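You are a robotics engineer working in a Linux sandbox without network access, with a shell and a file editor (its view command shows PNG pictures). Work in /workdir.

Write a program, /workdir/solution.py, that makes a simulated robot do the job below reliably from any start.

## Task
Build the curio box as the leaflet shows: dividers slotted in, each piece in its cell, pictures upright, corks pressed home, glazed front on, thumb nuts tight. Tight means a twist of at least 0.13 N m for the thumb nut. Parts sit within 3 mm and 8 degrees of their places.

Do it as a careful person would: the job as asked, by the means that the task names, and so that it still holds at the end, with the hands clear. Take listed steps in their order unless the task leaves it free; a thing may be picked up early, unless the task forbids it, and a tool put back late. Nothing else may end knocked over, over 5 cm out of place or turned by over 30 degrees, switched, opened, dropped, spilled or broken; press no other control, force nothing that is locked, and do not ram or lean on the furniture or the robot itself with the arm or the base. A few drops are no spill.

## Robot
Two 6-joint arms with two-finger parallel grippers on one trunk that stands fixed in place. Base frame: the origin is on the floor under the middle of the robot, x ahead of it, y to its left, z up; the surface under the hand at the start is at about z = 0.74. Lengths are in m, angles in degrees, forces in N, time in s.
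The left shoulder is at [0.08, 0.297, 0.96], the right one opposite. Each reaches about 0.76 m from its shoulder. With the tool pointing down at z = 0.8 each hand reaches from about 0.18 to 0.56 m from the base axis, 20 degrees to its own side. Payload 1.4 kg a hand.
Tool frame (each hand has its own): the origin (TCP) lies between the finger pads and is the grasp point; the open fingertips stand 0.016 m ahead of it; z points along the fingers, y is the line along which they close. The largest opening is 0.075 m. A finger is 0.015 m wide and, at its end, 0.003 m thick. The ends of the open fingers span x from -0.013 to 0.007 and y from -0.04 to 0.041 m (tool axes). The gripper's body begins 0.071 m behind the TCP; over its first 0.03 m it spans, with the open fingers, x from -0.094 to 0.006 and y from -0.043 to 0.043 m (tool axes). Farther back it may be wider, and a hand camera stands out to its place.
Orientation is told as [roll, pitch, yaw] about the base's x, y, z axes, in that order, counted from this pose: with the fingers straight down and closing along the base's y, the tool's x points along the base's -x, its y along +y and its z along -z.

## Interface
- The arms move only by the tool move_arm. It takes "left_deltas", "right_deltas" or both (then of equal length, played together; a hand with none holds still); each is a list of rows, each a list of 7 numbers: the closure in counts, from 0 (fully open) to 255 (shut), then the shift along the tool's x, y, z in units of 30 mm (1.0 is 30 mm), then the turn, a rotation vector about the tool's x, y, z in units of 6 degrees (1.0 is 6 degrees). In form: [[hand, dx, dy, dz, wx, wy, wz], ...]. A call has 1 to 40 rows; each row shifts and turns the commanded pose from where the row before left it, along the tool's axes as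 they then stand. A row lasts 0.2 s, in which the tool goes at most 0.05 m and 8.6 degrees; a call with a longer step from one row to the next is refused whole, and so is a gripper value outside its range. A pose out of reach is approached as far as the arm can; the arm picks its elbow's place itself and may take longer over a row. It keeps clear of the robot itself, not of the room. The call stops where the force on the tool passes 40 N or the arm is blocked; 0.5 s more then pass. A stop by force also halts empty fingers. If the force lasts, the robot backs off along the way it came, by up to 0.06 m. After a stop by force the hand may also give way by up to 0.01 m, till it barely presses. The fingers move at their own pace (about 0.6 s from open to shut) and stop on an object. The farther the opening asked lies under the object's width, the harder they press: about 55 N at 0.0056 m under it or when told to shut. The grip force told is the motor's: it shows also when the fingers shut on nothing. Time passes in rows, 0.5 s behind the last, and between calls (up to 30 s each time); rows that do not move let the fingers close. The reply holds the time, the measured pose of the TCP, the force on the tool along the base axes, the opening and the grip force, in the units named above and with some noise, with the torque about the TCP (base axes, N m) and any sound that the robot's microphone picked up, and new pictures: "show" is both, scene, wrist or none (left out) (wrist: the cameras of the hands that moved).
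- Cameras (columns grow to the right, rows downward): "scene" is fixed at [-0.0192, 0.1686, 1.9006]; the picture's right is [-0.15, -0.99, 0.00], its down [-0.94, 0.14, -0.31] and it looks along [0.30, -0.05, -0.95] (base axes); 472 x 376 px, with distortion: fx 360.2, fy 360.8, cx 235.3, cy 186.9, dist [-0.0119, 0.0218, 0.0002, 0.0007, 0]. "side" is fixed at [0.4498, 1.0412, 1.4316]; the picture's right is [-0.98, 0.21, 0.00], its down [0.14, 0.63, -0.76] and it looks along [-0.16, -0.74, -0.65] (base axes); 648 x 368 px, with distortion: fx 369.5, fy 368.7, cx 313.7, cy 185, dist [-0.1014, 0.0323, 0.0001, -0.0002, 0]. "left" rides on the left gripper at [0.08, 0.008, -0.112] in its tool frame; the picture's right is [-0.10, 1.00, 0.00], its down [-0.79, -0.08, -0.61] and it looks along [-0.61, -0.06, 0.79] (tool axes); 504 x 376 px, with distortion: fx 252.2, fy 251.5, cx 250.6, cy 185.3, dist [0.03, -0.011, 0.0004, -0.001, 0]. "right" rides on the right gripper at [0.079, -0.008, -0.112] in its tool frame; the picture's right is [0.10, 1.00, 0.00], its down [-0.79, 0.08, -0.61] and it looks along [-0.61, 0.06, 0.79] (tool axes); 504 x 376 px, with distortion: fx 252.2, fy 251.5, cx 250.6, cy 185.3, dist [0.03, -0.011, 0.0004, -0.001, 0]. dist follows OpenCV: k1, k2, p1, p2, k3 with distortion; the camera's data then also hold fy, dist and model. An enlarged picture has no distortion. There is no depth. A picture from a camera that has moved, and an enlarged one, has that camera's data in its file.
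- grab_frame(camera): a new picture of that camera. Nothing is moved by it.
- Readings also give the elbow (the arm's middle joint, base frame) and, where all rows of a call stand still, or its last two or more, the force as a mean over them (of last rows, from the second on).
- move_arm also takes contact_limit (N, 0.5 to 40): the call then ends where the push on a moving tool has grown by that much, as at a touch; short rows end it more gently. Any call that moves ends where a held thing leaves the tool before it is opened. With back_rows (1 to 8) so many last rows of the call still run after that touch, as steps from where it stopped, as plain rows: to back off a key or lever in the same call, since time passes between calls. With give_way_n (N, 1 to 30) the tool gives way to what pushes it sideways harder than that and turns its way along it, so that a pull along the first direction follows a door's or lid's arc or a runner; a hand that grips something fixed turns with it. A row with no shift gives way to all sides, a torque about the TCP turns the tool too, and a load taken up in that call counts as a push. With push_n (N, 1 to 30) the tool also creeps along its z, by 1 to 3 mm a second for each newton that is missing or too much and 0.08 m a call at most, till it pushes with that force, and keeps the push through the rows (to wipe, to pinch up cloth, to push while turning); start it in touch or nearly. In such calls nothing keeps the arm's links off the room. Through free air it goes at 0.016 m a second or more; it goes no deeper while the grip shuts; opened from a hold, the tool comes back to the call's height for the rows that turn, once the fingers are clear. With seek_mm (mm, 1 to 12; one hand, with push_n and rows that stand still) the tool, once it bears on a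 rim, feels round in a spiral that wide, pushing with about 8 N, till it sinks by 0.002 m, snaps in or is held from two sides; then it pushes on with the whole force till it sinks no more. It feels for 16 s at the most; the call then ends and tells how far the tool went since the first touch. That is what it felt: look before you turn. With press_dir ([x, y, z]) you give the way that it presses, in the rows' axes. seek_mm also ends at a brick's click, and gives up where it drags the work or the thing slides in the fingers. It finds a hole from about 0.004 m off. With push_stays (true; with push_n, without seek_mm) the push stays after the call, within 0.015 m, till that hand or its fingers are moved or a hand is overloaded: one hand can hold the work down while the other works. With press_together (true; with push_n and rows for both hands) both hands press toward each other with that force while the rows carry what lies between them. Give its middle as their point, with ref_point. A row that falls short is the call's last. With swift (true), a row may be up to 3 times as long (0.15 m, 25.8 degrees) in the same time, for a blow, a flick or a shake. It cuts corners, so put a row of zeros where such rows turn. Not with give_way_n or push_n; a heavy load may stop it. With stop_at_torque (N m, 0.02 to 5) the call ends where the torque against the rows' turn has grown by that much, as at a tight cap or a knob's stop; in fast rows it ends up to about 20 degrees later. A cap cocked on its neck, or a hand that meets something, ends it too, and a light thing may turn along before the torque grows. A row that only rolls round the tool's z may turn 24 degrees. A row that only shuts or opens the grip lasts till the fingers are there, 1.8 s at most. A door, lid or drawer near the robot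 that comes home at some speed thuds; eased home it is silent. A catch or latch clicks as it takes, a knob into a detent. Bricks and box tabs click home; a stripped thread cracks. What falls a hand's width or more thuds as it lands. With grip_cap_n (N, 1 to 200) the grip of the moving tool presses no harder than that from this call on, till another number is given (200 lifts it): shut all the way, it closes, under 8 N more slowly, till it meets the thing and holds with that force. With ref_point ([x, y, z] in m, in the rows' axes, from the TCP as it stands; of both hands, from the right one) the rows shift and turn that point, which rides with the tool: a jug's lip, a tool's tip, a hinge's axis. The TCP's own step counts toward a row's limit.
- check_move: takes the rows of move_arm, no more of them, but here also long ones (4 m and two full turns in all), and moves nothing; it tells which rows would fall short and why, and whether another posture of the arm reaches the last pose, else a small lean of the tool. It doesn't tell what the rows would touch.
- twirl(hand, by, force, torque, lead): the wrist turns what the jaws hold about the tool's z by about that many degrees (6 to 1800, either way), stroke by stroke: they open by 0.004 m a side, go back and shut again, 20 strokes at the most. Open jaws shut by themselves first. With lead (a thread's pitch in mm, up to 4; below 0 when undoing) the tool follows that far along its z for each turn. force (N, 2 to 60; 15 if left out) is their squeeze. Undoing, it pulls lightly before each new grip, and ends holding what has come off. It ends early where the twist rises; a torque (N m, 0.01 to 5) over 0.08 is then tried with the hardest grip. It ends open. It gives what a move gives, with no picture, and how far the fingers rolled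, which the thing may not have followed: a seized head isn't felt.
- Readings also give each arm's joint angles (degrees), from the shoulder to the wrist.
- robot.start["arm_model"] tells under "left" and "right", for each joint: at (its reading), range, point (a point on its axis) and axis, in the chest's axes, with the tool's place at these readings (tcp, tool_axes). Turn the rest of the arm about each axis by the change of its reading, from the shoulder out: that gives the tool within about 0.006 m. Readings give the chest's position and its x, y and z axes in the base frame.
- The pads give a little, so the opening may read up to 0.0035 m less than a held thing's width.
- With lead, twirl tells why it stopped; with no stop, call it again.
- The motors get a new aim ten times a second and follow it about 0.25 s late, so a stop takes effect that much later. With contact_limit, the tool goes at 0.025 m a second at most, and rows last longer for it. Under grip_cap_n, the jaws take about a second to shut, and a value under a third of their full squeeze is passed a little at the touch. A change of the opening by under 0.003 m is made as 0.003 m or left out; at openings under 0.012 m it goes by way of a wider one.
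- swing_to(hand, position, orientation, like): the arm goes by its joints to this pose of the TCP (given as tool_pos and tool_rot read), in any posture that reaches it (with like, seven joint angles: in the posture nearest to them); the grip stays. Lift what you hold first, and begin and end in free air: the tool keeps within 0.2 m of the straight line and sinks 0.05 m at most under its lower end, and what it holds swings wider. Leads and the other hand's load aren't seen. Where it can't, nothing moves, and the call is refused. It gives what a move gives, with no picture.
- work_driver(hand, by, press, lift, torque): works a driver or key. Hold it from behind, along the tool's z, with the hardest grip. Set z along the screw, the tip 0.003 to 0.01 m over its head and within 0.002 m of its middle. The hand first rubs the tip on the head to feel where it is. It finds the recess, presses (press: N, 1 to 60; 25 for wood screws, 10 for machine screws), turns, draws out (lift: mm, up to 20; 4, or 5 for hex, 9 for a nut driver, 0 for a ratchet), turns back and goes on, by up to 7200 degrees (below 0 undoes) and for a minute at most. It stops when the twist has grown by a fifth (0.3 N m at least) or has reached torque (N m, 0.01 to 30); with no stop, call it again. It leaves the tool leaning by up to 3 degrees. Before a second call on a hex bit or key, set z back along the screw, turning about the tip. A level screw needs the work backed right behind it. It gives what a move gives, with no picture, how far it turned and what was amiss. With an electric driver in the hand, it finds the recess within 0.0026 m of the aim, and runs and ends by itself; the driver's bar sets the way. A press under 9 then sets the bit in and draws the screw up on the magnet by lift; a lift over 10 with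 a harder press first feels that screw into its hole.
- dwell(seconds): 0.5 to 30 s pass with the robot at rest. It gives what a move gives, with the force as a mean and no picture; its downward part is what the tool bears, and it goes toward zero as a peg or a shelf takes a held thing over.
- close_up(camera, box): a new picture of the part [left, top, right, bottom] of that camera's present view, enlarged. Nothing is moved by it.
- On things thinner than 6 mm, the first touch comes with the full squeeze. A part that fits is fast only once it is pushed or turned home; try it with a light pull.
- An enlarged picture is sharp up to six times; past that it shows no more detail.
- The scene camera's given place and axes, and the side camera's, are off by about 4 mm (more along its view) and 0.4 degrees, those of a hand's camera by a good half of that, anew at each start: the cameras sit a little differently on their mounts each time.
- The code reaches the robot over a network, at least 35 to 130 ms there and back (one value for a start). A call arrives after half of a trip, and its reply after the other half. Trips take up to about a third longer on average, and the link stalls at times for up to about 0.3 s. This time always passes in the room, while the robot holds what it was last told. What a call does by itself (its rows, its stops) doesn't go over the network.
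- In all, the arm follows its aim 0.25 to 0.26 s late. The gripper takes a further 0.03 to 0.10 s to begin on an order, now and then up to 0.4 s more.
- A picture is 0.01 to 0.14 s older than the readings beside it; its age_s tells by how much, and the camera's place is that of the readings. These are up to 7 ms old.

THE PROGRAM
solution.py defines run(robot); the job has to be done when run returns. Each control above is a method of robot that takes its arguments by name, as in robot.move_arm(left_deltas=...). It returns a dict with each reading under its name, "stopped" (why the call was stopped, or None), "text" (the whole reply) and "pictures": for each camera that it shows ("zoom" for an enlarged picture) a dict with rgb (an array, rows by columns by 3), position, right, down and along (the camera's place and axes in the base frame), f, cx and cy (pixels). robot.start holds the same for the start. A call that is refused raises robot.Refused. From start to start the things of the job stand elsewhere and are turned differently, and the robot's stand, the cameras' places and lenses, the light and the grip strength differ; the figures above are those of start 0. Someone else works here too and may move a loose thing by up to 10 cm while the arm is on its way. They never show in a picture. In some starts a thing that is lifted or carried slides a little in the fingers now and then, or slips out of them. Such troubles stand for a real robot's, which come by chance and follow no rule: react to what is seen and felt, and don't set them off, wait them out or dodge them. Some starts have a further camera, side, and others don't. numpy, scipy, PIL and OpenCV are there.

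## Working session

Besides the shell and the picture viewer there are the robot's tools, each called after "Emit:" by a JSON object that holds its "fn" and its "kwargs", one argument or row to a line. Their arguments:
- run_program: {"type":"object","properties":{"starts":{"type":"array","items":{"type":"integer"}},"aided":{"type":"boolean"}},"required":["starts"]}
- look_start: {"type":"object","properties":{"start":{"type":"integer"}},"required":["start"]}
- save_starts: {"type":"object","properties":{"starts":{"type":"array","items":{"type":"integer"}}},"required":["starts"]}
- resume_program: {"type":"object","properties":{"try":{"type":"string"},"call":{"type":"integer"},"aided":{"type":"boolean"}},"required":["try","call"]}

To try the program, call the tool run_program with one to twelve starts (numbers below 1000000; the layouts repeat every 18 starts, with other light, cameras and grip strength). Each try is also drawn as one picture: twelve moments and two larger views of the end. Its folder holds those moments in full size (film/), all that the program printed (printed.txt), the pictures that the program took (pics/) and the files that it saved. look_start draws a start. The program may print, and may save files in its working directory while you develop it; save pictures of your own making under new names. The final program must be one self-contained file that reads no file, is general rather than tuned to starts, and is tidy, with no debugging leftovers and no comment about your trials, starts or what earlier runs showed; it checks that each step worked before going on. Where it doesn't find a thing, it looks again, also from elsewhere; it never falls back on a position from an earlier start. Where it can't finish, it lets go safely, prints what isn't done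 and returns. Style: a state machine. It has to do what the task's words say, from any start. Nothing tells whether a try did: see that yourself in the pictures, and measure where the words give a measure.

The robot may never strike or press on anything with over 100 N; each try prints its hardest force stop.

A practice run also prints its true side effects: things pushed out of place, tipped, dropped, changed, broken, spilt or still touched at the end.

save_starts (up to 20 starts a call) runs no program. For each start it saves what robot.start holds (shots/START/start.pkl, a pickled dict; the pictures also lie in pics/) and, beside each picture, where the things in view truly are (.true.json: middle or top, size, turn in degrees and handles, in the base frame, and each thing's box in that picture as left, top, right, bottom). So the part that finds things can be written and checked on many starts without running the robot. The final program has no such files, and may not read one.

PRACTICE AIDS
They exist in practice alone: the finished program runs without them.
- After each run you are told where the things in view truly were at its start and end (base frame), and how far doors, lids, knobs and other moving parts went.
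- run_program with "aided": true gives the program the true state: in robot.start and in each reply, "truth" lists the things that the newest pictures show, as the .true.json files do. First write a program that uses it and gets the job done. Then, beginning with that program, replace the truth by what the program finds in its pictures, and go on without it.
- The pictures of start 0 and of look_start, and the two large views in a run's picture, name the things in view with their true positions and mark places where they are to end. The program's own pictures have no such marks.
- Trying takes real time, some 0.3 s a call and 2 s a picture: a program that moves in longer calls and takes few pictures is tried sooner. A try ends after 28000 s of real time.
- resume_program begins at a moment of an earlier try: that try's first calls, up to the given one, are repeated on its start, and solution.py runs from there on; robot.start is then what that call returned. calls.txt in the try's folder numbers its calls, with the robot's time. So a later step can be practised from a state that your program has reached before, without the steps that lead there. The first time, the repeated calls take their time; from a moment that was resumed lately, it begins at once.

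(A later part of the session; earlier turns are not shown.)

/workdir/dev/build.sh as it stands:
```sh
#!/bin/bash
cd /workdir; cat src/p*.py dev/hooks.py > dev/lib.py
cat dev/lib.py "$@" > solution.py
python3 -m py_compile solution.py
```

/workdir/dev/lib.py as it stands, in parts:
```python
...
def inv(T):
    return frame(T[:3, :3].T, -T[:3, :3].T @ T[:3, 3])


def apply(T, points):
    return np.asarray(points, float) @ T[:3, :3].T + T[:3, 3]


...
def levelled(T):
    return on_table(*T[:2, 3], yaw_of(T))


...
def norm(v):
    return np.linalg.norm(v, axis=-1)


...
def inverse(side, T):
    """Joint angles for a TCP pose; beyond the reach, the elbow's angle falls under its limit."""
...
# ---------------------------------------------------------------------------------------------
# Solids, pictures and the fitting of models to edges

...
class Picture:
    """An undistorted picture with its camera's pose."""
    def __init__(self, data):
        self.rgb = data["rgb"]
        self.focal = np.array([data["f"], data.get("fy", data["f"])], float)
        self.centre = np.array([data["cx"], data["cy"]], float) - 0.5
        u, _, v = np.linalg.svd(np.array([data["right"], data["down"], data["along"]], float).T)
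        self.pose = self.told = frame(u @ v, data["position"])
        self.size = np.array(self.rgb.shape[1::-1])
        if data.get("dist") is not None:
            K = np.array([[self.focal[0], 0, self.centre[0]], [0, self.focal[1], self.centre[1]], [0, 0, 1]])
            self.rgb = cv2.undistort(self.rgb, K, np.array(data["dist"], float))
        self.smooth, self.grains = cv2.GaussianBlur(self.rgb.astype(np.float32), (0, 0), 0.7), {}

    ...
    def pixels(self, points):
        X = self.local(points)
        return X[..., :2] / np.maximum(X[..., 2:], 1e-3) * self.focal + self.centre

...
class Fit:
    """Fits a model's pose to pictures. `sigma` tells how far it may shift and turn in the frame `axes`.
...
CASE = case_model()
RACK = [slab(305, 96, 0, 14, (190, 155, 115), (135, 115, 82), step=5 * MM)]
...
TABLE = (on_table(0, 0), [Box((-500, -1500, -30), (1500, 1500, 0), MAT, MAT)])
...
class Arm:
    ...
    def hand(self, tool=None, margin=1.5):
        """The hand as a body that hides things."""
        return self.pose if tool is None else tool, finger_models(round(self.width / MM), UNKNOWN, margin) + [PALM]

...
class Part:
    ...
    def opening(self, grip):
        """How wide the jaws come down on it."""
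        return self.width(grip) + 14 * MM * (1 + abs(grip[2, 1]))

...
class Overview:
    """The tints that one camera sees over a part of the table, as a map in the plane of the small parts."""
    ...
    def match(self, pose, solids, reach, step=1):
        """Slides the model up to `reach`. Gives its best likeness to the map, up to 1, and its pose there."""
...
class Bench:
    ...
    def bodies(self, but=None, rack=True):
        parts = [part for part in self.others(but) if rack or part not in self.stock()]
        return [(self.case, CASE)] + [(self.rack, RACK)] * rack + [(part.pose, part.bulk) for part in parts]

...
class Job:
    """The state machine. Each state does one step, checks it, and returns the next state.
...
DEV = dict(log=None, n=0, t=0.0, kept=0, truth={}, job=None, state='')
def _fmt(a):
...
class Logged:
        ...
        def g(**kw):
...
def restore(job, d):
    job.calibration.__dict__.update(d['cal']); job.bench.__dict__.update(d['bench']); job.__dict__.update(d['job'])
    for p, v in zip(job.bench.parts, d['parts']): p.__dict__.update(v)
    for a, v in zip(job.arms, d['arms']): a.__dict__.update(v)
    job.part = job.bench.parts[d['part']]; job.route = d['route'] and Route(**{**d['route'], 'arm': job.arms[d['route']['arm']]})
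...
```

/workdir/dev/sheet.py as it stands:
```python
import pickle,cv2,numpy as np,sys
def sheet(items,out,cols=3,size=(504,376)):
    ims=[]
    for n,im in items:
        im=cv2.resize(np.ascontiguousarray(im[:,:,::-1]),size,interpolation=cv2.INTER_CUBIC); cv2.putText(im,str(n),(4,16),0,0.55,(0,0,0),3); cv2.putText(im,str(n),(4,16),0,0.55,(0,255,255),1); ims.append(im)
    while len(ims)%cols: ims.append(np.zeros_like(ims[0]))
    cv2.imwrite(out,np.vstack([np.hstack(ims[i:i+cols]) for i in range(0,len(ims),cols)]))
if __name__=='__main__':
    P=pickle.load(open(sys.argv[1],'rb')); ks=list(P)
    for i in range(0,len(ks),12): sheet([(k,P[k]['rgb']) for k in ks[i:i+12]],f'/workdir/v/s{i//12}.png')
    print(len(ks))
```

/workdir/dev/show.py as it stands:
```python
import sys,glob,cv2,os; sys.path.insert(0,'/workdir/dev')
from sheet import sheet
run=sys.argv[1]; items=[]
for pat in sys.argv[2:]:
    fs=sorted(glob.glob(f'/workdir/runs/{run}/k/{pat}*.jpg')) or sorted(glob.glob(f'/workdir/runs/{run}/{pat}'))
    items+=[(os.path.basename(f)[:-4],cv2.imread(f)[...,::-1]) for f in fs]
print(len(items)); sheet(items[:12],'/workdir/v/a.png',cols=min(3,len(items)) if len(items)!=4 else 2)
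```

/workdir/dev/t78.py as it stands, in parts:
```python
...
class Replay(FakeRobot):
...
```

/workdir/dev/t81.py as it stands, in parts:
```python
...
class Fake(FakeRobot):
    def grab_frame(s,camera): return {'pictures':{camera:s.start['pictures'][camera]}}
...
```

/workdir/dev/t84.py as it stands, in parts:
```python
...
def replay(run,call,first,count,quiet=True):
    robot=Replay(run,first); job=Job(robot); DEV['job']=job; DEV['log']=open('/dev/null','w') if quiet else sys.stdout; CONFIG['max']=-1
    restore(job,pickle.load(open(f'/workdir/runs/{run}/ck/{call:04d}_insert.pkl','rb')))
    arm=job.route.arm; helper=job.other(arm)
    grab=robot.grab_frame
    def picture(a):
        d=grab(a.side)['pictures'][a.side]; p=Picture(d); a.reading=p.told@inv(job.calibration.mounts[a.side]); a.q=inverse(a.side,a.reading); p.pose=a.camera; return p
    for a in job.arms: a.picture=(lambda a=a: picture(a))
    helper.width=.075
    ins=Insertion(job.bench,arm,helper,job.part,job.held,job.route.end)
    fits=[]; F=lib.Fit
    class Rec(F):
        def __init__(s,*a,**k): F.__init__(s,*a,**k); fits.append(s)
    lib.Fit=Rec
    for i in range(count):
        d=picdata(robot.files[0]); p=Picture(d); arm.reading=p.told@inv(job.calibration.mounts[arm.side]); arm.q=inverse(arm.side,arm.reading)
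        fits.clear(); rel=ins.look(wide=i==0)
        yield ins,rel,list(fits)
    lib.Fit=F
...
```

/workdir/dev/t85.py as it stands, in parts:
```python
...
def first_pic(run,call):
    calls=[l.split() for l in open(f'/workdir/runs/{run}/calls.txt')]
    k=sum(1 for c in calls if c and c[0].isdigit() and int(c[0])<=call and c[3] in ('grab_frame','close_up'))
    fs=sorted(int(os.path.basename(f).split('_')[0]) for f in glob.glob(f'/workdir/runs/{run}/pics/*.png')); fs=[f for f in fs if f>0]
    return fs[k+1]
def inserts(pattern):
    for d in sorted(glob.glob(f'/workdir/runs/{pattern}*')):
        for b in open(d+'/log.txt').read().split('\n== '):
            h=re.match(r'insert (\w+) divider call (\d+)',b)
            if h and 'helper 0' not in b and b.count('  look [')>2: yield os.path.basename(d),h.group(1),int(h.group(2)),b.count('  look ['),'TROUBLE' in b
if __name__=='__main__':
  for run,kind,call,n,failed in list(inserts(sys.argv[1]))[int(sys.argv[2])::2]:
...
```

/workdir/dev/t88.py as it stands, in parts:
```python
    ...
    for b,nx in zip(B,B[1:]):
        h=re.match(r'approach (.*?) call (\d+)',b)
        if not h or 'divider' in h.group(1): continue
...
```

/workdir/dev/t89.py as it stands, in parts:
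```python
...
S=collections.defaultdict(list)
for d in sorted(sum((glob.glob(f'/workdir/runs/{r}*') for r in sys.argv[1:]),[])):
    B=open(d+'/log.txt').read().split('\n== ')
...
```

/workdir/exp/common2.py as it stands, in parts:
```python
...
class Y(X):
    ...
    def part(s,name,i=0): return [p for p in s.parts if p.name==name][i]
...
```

```bash
cd /workdir; cp -r src src_ctx14a; cat > dev/t90.py <<'E'
# dataset of hover pictures: compare ways to find the small part's pose
from t85 import *
def events(runs):
    for d in sorted(sum((glob.glob(f'/workdir/runs/{r}*') for r in runs),[])):
        B=open(d+'/log.txt').read().split('\n== ')
        for b,nx in zip(B,B[1:]):
            h=re.match(r'approach (.*?) call (\d+)',b)
            if not h or 'divider' in h.group(1) or 'front' in h.group(1) or '  locate' not in b: continue
            close=float((re.findall(r'  close ([\d.]+)',b) or [0])[0]); g=re.match(r'(grip|drag) .*? call (\d+)',nx)
            yield os.path.basename(d),h.group(1),int(h.group(2)),close,g and f'{d}/ck/{int(g.group(2)):04d}_{g.group(1)}.pkl'
def load(run,call):
    robot=Replay(run,first_pic(run,call)); job=Job(robot); DEV['job']=job; DEV['log']=open('/dev/null','w'); CONFIG['max']=-1
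    ck=pickle.load(open(f'/workdir/runs/{run}/ck/{call:04d}_approach.pkl','rb')); ck['bench'].pop('empty',None); restore(job,ck)
    arm=job.route.arm; data=robot.grab_frame(arm.side)['pictures'][arm.side]; p=Picture(data)
    arm.reading=p.told@inv(job.calibration.mounts[arm.side]); arm.q=inverse(arm.side,arm.reading); p.pose=arm.camera
    arm.width=0 if job.route.deed=='drag' else job.part.opening(job.route.touch)
    def fake(camera,box):
        l,t,r,b=box; W,H=p.size; s=W/(r-l)
        M=np.array([[s,0,(0.5-l)*s-.5],[0,s,(0.5-t)*s-.5]]); rgb=cv2.warpAffine(p.rgb,M,(int(W),int(H)),flags=cv2.INTER_CUBIC)
        return {'pictures':{'zoom':dict(rgb=rgb,f=p.focal[0]*s,fy=p.focal[1]*s,cx=(p.centre[0]+.5-l)*s,cy=(p.centre[1]+.5-t)*s,position=data['position'],right=data['right'],down=data['down'],along=data['along'])}}
    robot.close_up=fake; arm.picture=lambda:p
    return job,arm,p
if __name__=='__main__':
    out=[]
    for run,name,call,close,nx in events(sys.argv[1:]):
        try: job,arm,p=load(run,call)
        except Exception as e: print(run,call,repr(e)); continue
        b=job.bench; part=job.part; ref=None
        if close>.62 and nx: d=pickle.load(open(nx,'rb')); ref=d['parts'][d['part']]['pose']
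        here=levelled(part.pose)
        if part.kind=='block': continue
        view=Overview([p],here[:2,3]+np.array([[-.09],[.09]]),[arm.hand(),(b.rack,RACK),(b.case,CASE)])
        like,pose=view.match(here,part.solids,.016); sc=[TABLE,arm.hand()]+b.bodies(part); sig=[.006,.006,.001,.002,.002,1e-4]
        fits=[Fit([p],pose,part.solids,sc,sig,reach=6),Fit([p],here,part.solids,sc,sig,reach=6),Fit([p],pose,part.solids,sc,sig,reach=22),Fit([p],pose,part.bulk,sc,sig,reach=22,blind=True),Fit([p],pose,part.bulk,sc,sig,reach=8,blind=True)]
        R=ref if ref is not None else here
        def err(T):
            m=part.middle; return norm(p.pixels(apply(T,m))-p.pixels(apply(R,m)))
        row=(run[-7:],name,call,ref is not None,like,err(here),err(pose),[(f.score,err(f.pose)) for f in fits]); out.append(row)
        if ref is None or max(e for s,e in row[-1])>3: print(lib._fmt(row),flush=True)
    E=np.array([[r[5],r[6]]+[e for s,e in r[-1]] for r in out if r[3]]); print(len(E),(E>3).sum(0),np.median(E,0))
E
bash dev/build.sh; cd dev; time python3 t90.py 050 2>&1 | tail -60
```

```text
050_start66 1206 AssertionError('/workdir/runs/050_start66/pics/1261_zoom.png')
050_start66 1248 AssertionError('/workdir/runs/050_start66/pics/1302_zoom.png')
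050_start66 1345 AssertionError('/workdir/runs/050_start66/pics/1400_zoom.png')
050_start66 1679 AssertionError('/workdir/runs/050_start66/pics/1737_zoom.png')
050_start66 2010 AssertionError('/workdir/runs/050_start66/pics/2072_zoom.png')
050_start66 2304 AssertionError('/workdir/runs/050_start66/pics/2369_zoom.png')
050_start67 304 AssertionError('/workdir/runs/050_start67/pics/342_zoom.png')
050_start67 332 AssertionError('/workdir/runs/050_start67/pics/370_zoom.png')
050_start67 368 AssertionError('/workdir/runs/050_start67/pics/408_zoom.png')
numpy/_core/fromnumeric.py:3860: RuntimeWarning: Mean of empty slice.
  return _methods._mean(a, axis=axis, dtype=dtype,
numpy/_core/_methods.py:144: RuntimeWarning: invalid value encountered in scalar divide
  ret = ret.dtype.type(ret / rcount)

050_start67 411 AssertionError('/workdir/runs/050_start67/pics/452_zoom.png')
050_start67 435 AssertionError('/workdir/runs/050_start67/pics/479_scene.png')
050_start67 457 AssertionError('/workdir/runs/050_start67/pics/499_zoom.png')
050_start67 481 AssertionError('/workdir/runs/050_start67/pics/525_zoom.png')
050_start67 515 AssertionError('/workdir/runs/050_start67/pics/560_zoom.png')
050_start67 567 AssertionError('/workdir/runs/050_start67/pics/613_zoom.png')
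050_start67 615 AssertionError('/workdir/runs/050_start67/pics/661_zoom.png')
050_start67 666 AssertionError('/workdir/runs/050_start67/pics/714_zoom.png')
050_start67 705 AssertionError('/workdir/runs/050_start67/pics/753_zoom.png')
050_start67 741 AssertionError('/workdir/runs/050_start67/pics/789_zoom.png')
050_start67 808 AssertionError('/workdir/runs/050_start67/pics/857_zoom.png')
050_start67 875 AssertionError('/workdir/runs/050_start67/pics/925_zoom.png')
050_start67 942 AssertionError('/workdir/runs/050_start67/pics/993_zoom.png')
050_start67 1009 AssertionError('/workdir/runs/050_start67/pics/1061_zoom.png')
050_start67 1076 AssertionError('/workdir/runs/050_start67/pics/1129_zoom.png')
050_start68 307 AssertionError('/workdir/runs/050_start68/pics/343_zoom.png')
050_start68 340 AssertionError('/workdir/runs/050_start68/pics/376_zoom.png')
050_start68 376 AssertionError('/workdir/runs/050_start68/pics/413_zoom.png')
050_start68 414 AssertionError('/workdir/runs/050_start68/pics/452_zoom.png')
050_start68 462 AssertionError('/workdir/runs/050_start68/pics/503_zoom.png')
050_start68 519 AssertionError('/workdir/runs/050_start68/pics/562_zoom.png')
050_start68 570 AssertionError('/workdir/runs/050_start68/pics/615_zoom.png')
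050_start68 603 AssertionError('/workdir/runs/050_start68/pics/648_zoom.png')
050_start68 627 AssertionError('/workdir/runs/050_start68/pics/673_zoom.png')
050_start68 666 AssertionError('/workdir/runs/050_start68/pics/713_zoom.png')
050_start68 692 AssertionError('/workdir/runs/050_start68/pics/738_zoom.png')
050_start68 725 AssertionError('/workdir/runs/050_start68/pics/771_zoom.png')
050_start68 759 AssertionError('/workdir/runs/050_start68/pics/805_zoom.png')
050_start68 857 AssertionError('/workdir/runs/050_start68/pics/905_zoom.png')
050_start68 1326 AssertionError('/workdir/runs/050_start68/pics/1381_zoom.png')
050_start68 1596 AssertionError('/workdir/runs/050_start68/pics/1654_zoom.png')
050_start68 1860 AssertionError('/workdir/runs/050_start68/pics/1921_zoom.png')
050_start69 335 AssertionError('/workdir/runs/050_start69/pics/372_zoom.png')
050_start69 378 AssertionError('/workdir/runs/050_start69/pics/416_zoom.png')
050_start69 414 AssertionError('/workdir/runs/050_start69/pics/453_zoom.png')
050_start69 450 AssertionError('/workdir/runs/050_start69/pics/491_zoom.png')
050_start69 511 AssertionError('/workdir/runs/050_start69/pics/554_zoom.png')
050_start69 560 AssertionError('/workdir/runs/050_start69/pics/605_zoom.png')
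050_start69 633 AssertionError('/workdir/runs/050_start69/pics/679_zoom.png')
050_start69 667 AssertionError('/workdir/runs/050_start69/pics/713_zoom.png')
050_start69 709 AssertionError('/workdir/runs/050_start69/pics/758_scene.png')
050_start69 764 AssertionError('/workdir/runs/050_start69/pics/812_scene.png')
050_start69 818 AssertionError('/workdir/runs/050_start69/pics/866_scene.png')
050_start69 872 AssertionError('/workdir/runs/050_start69/pics/920_scene.png')
050_start69 926 AssertionError('/workdir/runs/050_start69/pics/974_scene.png')
050_start69 980 IndexError('list index out of range')
0 0 nan
real	0m4.263s
user	0m3.619s
sys	0m0.664s
```

```bash
cd /workdir/dev; sed -i 's/robot=Replay(run,first_pic(run,call)); job/robot=Replay(run,first_pic(run,call)-1); job/' t90.py; time python3 t90.py 050 2>&1 | tail -40 | cut -c1-220
```

```text
(start58 blue jar 456 True 0.93 1.05 1.05 ((0.64 2.25) (0.64 2.25) (0.64 2.25) (0.81 7.48) (0.81 7.48)))
(start58 red jar 501 True 0.94 0.99 0.99 ((0.67 0.96) (0.65 1.04) (0.67 0.96) (0.82 5.99) (0.82 5.99)))
(start58 green jar 537 False 0.65 0.00 12.20 ((0.28 8.13) (0.69 5.71) (0.38 5.09) (0.49 21.67) (0.53 18.98)))
(start58 green jar 565 False 0.66 0.00 7.71 ((0.39 2.35) (0.80 4.69) (0.80 4.71) (0.59 3.16) (0.59 3.16)))
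(start59 blue jar 326 True 0.94 1.08 1.76 ((0.71 1.54) (0.71 1.52) (0.71 1.54) (0.78 5.86) (0.78 5.86)))
(start59 red jar 369 True 0.94 4.30 1.70 ((0.77 1.54) (0.77 1.56) (0.75 1.56) (0.70 5.74) (0.67 5.79)))
(start59 green jar 406 True 0.89 4.26 3.74 ((0.52 1.45) (0.52 1.46) (0.52 1.45) (0.52 7.29) (0.67 1.94)))
(start59 green jar 453 True 0.88 3.88 2.14 ((0.52 4.85) (0.54 4.81) (0.52 4.85) (0.74 4.02) (0.74 4.02)))
(start60 blue jar 321 True 0.91 2.64 2.21 ((0.67 2.60) (0.67 2.56) (0.67 2.60) (0.79 7.55) (0.84 1.86)))
(start61 blue jar 508 True 0.94 1.96 1.60 ((0.45 1.25) (0.45 1.25) (0.45 1.25) (0.76 5.79) (0.76 5.79)))
(start61 red jar 553 True 0.95 2.04 1.05 ((0.45 0.52) (0.59 1.00) (0.45 0.52) (0.66 5.53) (0.66 5.53)))
(start61 green jar 593 True 0.90 1.17 1.45 ((0.52 0.65) (0.50 0.64) (0.52 0.65) (0.71 5.28) (0.69 5.28)))
(start61 thumb nut 2168 False 0.80 0.00 4.08 ((0.59 1.92) (0.63 2.00) (0.59 1.92) (0.68 2.12) (0.68 2.12)))
(start64 blue jar 321 True 0.91 3.52 1.98 ((1.00 1.01) (1.00 1.02) (1.00 1.01) (0.51 5.60) (0.51 5.60)))
(start64 red jar 366 True 0.92 0.24 1.93 ((0.67 1.71) (0.67 1.74) (0.67 1.71) (0.64 6.63) (0.67 6.64)))
(start64 green jar 401 True 0.87 1.80 2.16 ((0.49 0.87) (0.56 4.14) (0.58 4.19) (0.69 1.42) (0.69 1.42)))
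050_start64 689 AssertionError('/workdir/runs/050_start64/pics/739_scene.png')
(start66 blue jar 410 True 0.94 2.04 3.83 ((0.63 3.84) (0.65 3.83) (0.63 3.84) (0.62 9.05) (0.62 9.05)))
(start66 red jar 450 True 0.94 2.15 0.23 ((0.97 0.61) (0.96 0.61) (0.97 0.61) (0.61 6.13) (0.61 6.13)))
050_start66 643 AssertionError('/workdir/runs/050_start66/pics/692_scene.png')
(start67 blue jar 304 False 0.77 0.00 0.00 ((0.30 2.67) (0.30 2.67) (0.30 2.67) (0.30 4.39) (0.30 4.39)))
(start67 blue jar 332 True 0.87 0.40 2.89 ((0.41 1.85) (0.43 1.83) (0.41 1.85) (0.87 4.98) (0.87 4.98)))
(start67 red jar 368 True 0.94 2.05 0.77 ((0.73 1.16) (0.73 1.17) (0.73 1.16) (0.76 4.19) (0.74 4.19)))
(start67 green jar 411 False 0.93 0.00 4.32 ((0.81 4.65) (0.84 4.48) (0.81 4.65) (0.70 4.60) (0.70 4.60)))
050_start67 435 AssertionError('/workdir/runs/050_start67/pics/479_scene.png')
(start67 green jar 457 False 0.71 0.00 4.36 ((0.21 10.15) (0.34 4.15) (0.21 10.15) (0.45 4.08) (0.45 4.08)))
(start67 green jar 481 True 0.84 4.67 2.19 ((0.47 1.30) (0.47 1.31) (0.47 1.30) (0.74 5.26) (0.73 0.99)))
(start68 blue jar 307 True 0.91 3.40 2.26 ((0.65 0.72) (0.65 0.70) (0.65 0.72) (0.69 4.50) (0.69 4.50)))
(start68 red jar 340 True 0.93 1.84 1.84 ((0.82 0.98) (0.82 0.98) (0.82 0.98) (0.63 6.24) (0.63 6.24)))
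(start68 green jar 376 True 0.83 3.67 1.88 ((0.86 0.22) (0.90 0.23) (0.86 0.22) (0.63 7.05) (0.71 0.41)))
(start69 blue jar 335 True 0.91 1.77 0.52 ((0.99 0.26) (0.99 0.26) (0.99 0.26) (0.61 6.71) (0.81 0.21)))
(start69 red jar 378 True 0.95 1.95 1.49 ((0.84 0.81) (0.82 0.76) (0.84 0.79) (0.67 5.40) (0.67 5.40)))
(start69 green jar 414 True 0.94 3.34 0.58 ((0.47 0.64) (0.49 0.63) (0.47 0.64) (0.73 5.63) (0.73 5.63)))
050_start69 709 AssertionError('/workdir/runs/050_start69/pics/758_scene.png')
050_start69 764 AssertionError('/workdir/runs/050_start69/pics/812_scene.png')
050_start69 818 AssertionError('/workdir/runs/050_start69/pics/866_scene.png')
050_start69 872 AssertionError('/workdir/runs/050_start69/pics/920_scene.png')
050_start69 926 AssertionError('/workdir/runs/050_start69/pics/974_scene.png')
050_start69 980 IndexError('list index out of range')
97 [32  3  2  3  3 29 24] [2.1 1.3 0.9 0.9 0.9 1.3 1. ]
real	0m29.072s
user	0m28.232s
sys	0m0.303s
```

```bash
cd /workdir/dev; ls ../runs/050_start67/k | grep jpg | head -20; python3 show.py 050_start67 030 045 046; grep -v -e kept -e "head pan" ../runs/050_start67/log.txt | cut -c1-200 | awk '/== choose blue jar/{f=1} f{print; n++} n>95{exit}' | grep -v "  look"
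```

```text
0123_rack.jpg
0185_rack.jpg
0248_rack.jpg
0308_hover.jpg
0309_close.jpg
0318_close.jpg
0335_hover.jpg
0439_locate.jpg
0460_hover.jpg
0461_close.jpg
0467_close.jpg
0470_close.jpg
0485_hover.jpg
0765_search.jpg
0768_search.jpg
0772_search.jpg
0775_search.jpg
0779_search.jpg
0783_search.jpg
0786_search.jpg
5
== choose blue jar call 331 t 346 cpu 33 mem 247
  route [229.7 148.8] (4.51 insert left 10.00 0.49 0.00 [326.0 0.8])
== approach blue jar call 332 t 346 cpu 34 mem 247
  locate blue jar {blue jar: 0.88, red jar: 0.11, green jar: 0.04} [-0.4 -1.4 0.0 | 0.0 0.0 0.0]
  hover 0.42 55 [0.1 1.4 0.0 | -0.0 0.0 0.0]
  close 0.81 188 [-0.1 -0.3 -0.4 | -0.0 0.1 0.0]
== grip blue jar call 336 t 351 cpu 34 mem 247
  at grip [-0.5 0.5 0.5 | 0.3 -0.2 0.1] [-0.1 0.0 0.2]
  shut 26.20 32.90 [0.3 -0.7 1.3 | 0.5 -0.0 0.3] [0.5 -0.2 -0.1]
  held 0.90 131 [0.9 -0.2 -0.6 | -0.2 -0.1 0.0] ideal [0.6 -0.2 -1.9 | -0.2 -0.0 0.0]
  held 0.86 131 [-0.1 -0.0 0.1 | -0.0 -0.0 0.0] ideal [0.6 -0.2 -1.7 | -0.3 -0.0 0.0]
== insert blue jar call 345 t 359 cpu 34 mem 247
  over [0.2 0.1 -0.5 | 0.4 0.1 0.0] (0.85 767)
  in hand 0.97 [0.1 0.0 -0.1 | 0.0 -0.0 -0.0]
== check blue jar call 365 t 381 cpu 36 mem 247
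  offset 0.86 171 [0.1 -0.4 -0.5 | -0.1 -0.0 0.0] (0.80 758)
  true ([-95.6 31.3 18.0] tilt 0 yaw 75.00 (0.75 0.77) case [-2.4 3.4 0.0 | 0.0 0.0 -0.1])
== choose blue jar call 367 t 381 cpu 36 mem 247
  route [231.9 -250.0] (6.03 insert right 10.00 0.00 0.00 [391.0 63.8])
== approach red jar call 368 t 381 cpu 37 mem 247
  locate red jar {red jar: 0.94, green jar: -0.05} [-1.5 1.5 0.0 | 0.0 0.0 0.0]
  hover 0.73 56 [0.5 -0.3 0.1 | 0.0 0.0 -0.0]
  close 0.88 180 [-0.2 -0.5 0.2 | -0.0 -0.0 0.0]
== grip red jar call 373 t 394 cpu 37 mem 247
  at grip [-0.5 0.1 -1.0 | -0.3 -0.0 0.2] [0.9 0.3 0.4]
  shut 26.20 32.50 [-0.6 -0.0 -0.5 | -0.0 -0.0 0.0] [-1.0 -0.8 0.5]
  held 0.91 134 [0.6 -0.1 -0.7 | 0.2 0.1 -0.0] ideal [1.1 -0.1 -0.2 | 0.2 0.2 -0.0]
  held 0.87 133 [-0.0 -0.0 0.0 | 0.1 0.1 -0.0] ideal [1.1 -0.1 -0.2 | 0.2 0.3 -0.0]
== insert red jar call 382 t 402 cpu 37 mem 247
  over [0.7 0.8 0.1 | 0.2 -0.2 -0.1] (0.86 887)
  in hand 0.96 [0.3 0.2 0.1 | 0.0 0.2 0.0]
== check red jar call 408 t 432 cpu 39 mem 247
  offset 0.89 169 [0.1 0.5 -1.0 | 0.2 -0.2 -0.0] (0.84 889)
  true ([-31.5 -31.6 18.0] tilt 0 yaw 108.00 (0.75 0.77) case [-2.4 3.4 0.0 | 0.0 0.0 -0.1])
== choose red jar call 410 t 432 cpu 39 mem 247
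  route [198.8 -309.9] (13.83 stage right 20.00 3.76 0.00 [259.1 -151.0])
== approach green jar call 411 t 432 cpu 41 mem 247
  locate green jar {green jar: 0.93} [-3.0 -1.5 0.0 | 0.0 0.0 0.0]
  hover 0.86 29 [-0.5 2.5 0.0 | -0.0 -0.0 0.0]
  close 0.55 183 [1.6 -2.7 -1.6 | -0.0 0.0 -0.0]
== grip green jar call 415 t 440 cpu 41 mem 247
  at grip [0.2 0.2 -0.0 | -0.3 -0.2 -0.0] [1.0 0.9 -0.2]
  shut 26.60 32.80 [1.3 -0.0 0.7 | -0.1 0.0 -0.1] [0.2 -0.5 0.7]
  held 0.93 167 [2.1 0.0 -2.8 | 0.4 0.1 0.2] ideal [0.8 0.0 -3.5 | 0.4 0.1 0.2]
  held 0.86 167 [0.0 0.0 0.0 | 0.1 0.0 0.0] ideal [0.8 0.0 -3.5 | 0.5 0.1 0.2]
== put_down green jar call 424 t 448 cpu 41 mem 247
  down [0.6 -0.1 -0.0 | -0.1 0.0 0.0] [-1.3 0.0 6.4]
== choose green jar call 434 t 459 cpu 41 mem 247
  route [258.6 -151.2] (5.01 insert left 20.00 0.97 0.00 [328.9 192.8])
== approach green jar call 435 t 459 cpu 42 mem 247
  locate green jar {green jar: 0.14} [10.5 -1.3 0.0 | 0.0 0.0 0.0]
== survey green jar call 439 t 471 cpu 42 mem 247
find_case 0.81 0.85 [1.2 -0.8 0.0 | -0.0 0.0 0.0] [0.1 0.1 0.0 | -0.0 0.0 0.0]
assign 13 () [0.8 0.9 0.9]
== choose green jar call 456 t 477 cpu 45 mem 259
  route [198.0 -136.5] (12.69 stage right 10.00 1.85 0.00 [270.0 -150.0])
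== approach green jar call 457 t 477 cpu 47 mem 259
  locate green jar {green jar: 0.71} [3.0 0.0 0.0 | 0.0 0.0 0.0]
  hover 0.19 53 [2.0 -2.8 0.0 | 0.0 0.0 0.0]
  close 0.22 193 [-1.6 0.2 -4.9 | 0.0 -0.0 -0.0]
== grip green jar call 461 t 489 cpu 47 mem 259
  at grip [-0.6 0.8 -0.7 | 0.0 0.1 0.2] [-1.2 0.1 -0.7]
  shut 26.20 33.00 [0.0 0.2 0.3 | -0.1 0.2 -0.3] [0.2 -0.5 0.9]
  held 0.00 151 [-0.0 0.0 0.0 | -0.0 0.0 0.0] ideal [-0.0 0.0 -0.3 | 0.0 -0.2 0.0]
  held 0.36 154 [1.9 -0.1 1.7 | 0.0 -0.0 0.0] ideal [1.9 -0.1 1.4 | 0.0 -0.3 0.0]
== put_down green jar call 470 t 497 cpu 47 mem 259
  down [-1.1 -0.0 0.7 | 0.1 -0.1 0.1] [1.9 1.0 5.2]
== choose green jar call 480 t 507 cpu 48 mem 259
  route [271.0 -149.8] (4.89 insert left 20.00 -0.97 0.00 [328.8 192.9])
== approach green jar call 481 t 507 cpu 48 mem 259
  locate green jar {green jar: 0.84} [-4.5 -3.0 0.0 | 0.0 0.0 0.0]
  hover 0.47 57 [1.3 1.8 0.0 | -0.0 0.0 0.0]
  close 0.80 172 [0.1 0.6 0.5 | -0.0 0.1 0.0]
== grip green jar call 486 t 519 cpu 48 mem 259
  at grip [-0.3 0.0 0.5 | -0.0 -0.1 0.1] [0.3 0.0 0.1]
  shut 26.20 32.00 [0.6 0.1 1.1 | -0.1 -0.0 -0.0] [-0.5 1.3 0.7]
  held 0.92 138 [0.1 -0.1 -0.4 | 0.1 -0.1 -0.0] ideal [-0.5 -0.1 -1.6 | 0.1 -0.1 -0.0]
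  held 0.93 138 [0.1 0.1 0.4 | -0.0 -0.0 0.0] ideal [-0.4 -0.1 -1.2 | 0.0 -0.1 -0.0]
== insert green jar call 496 t 528 cpu 49 mem 259
```

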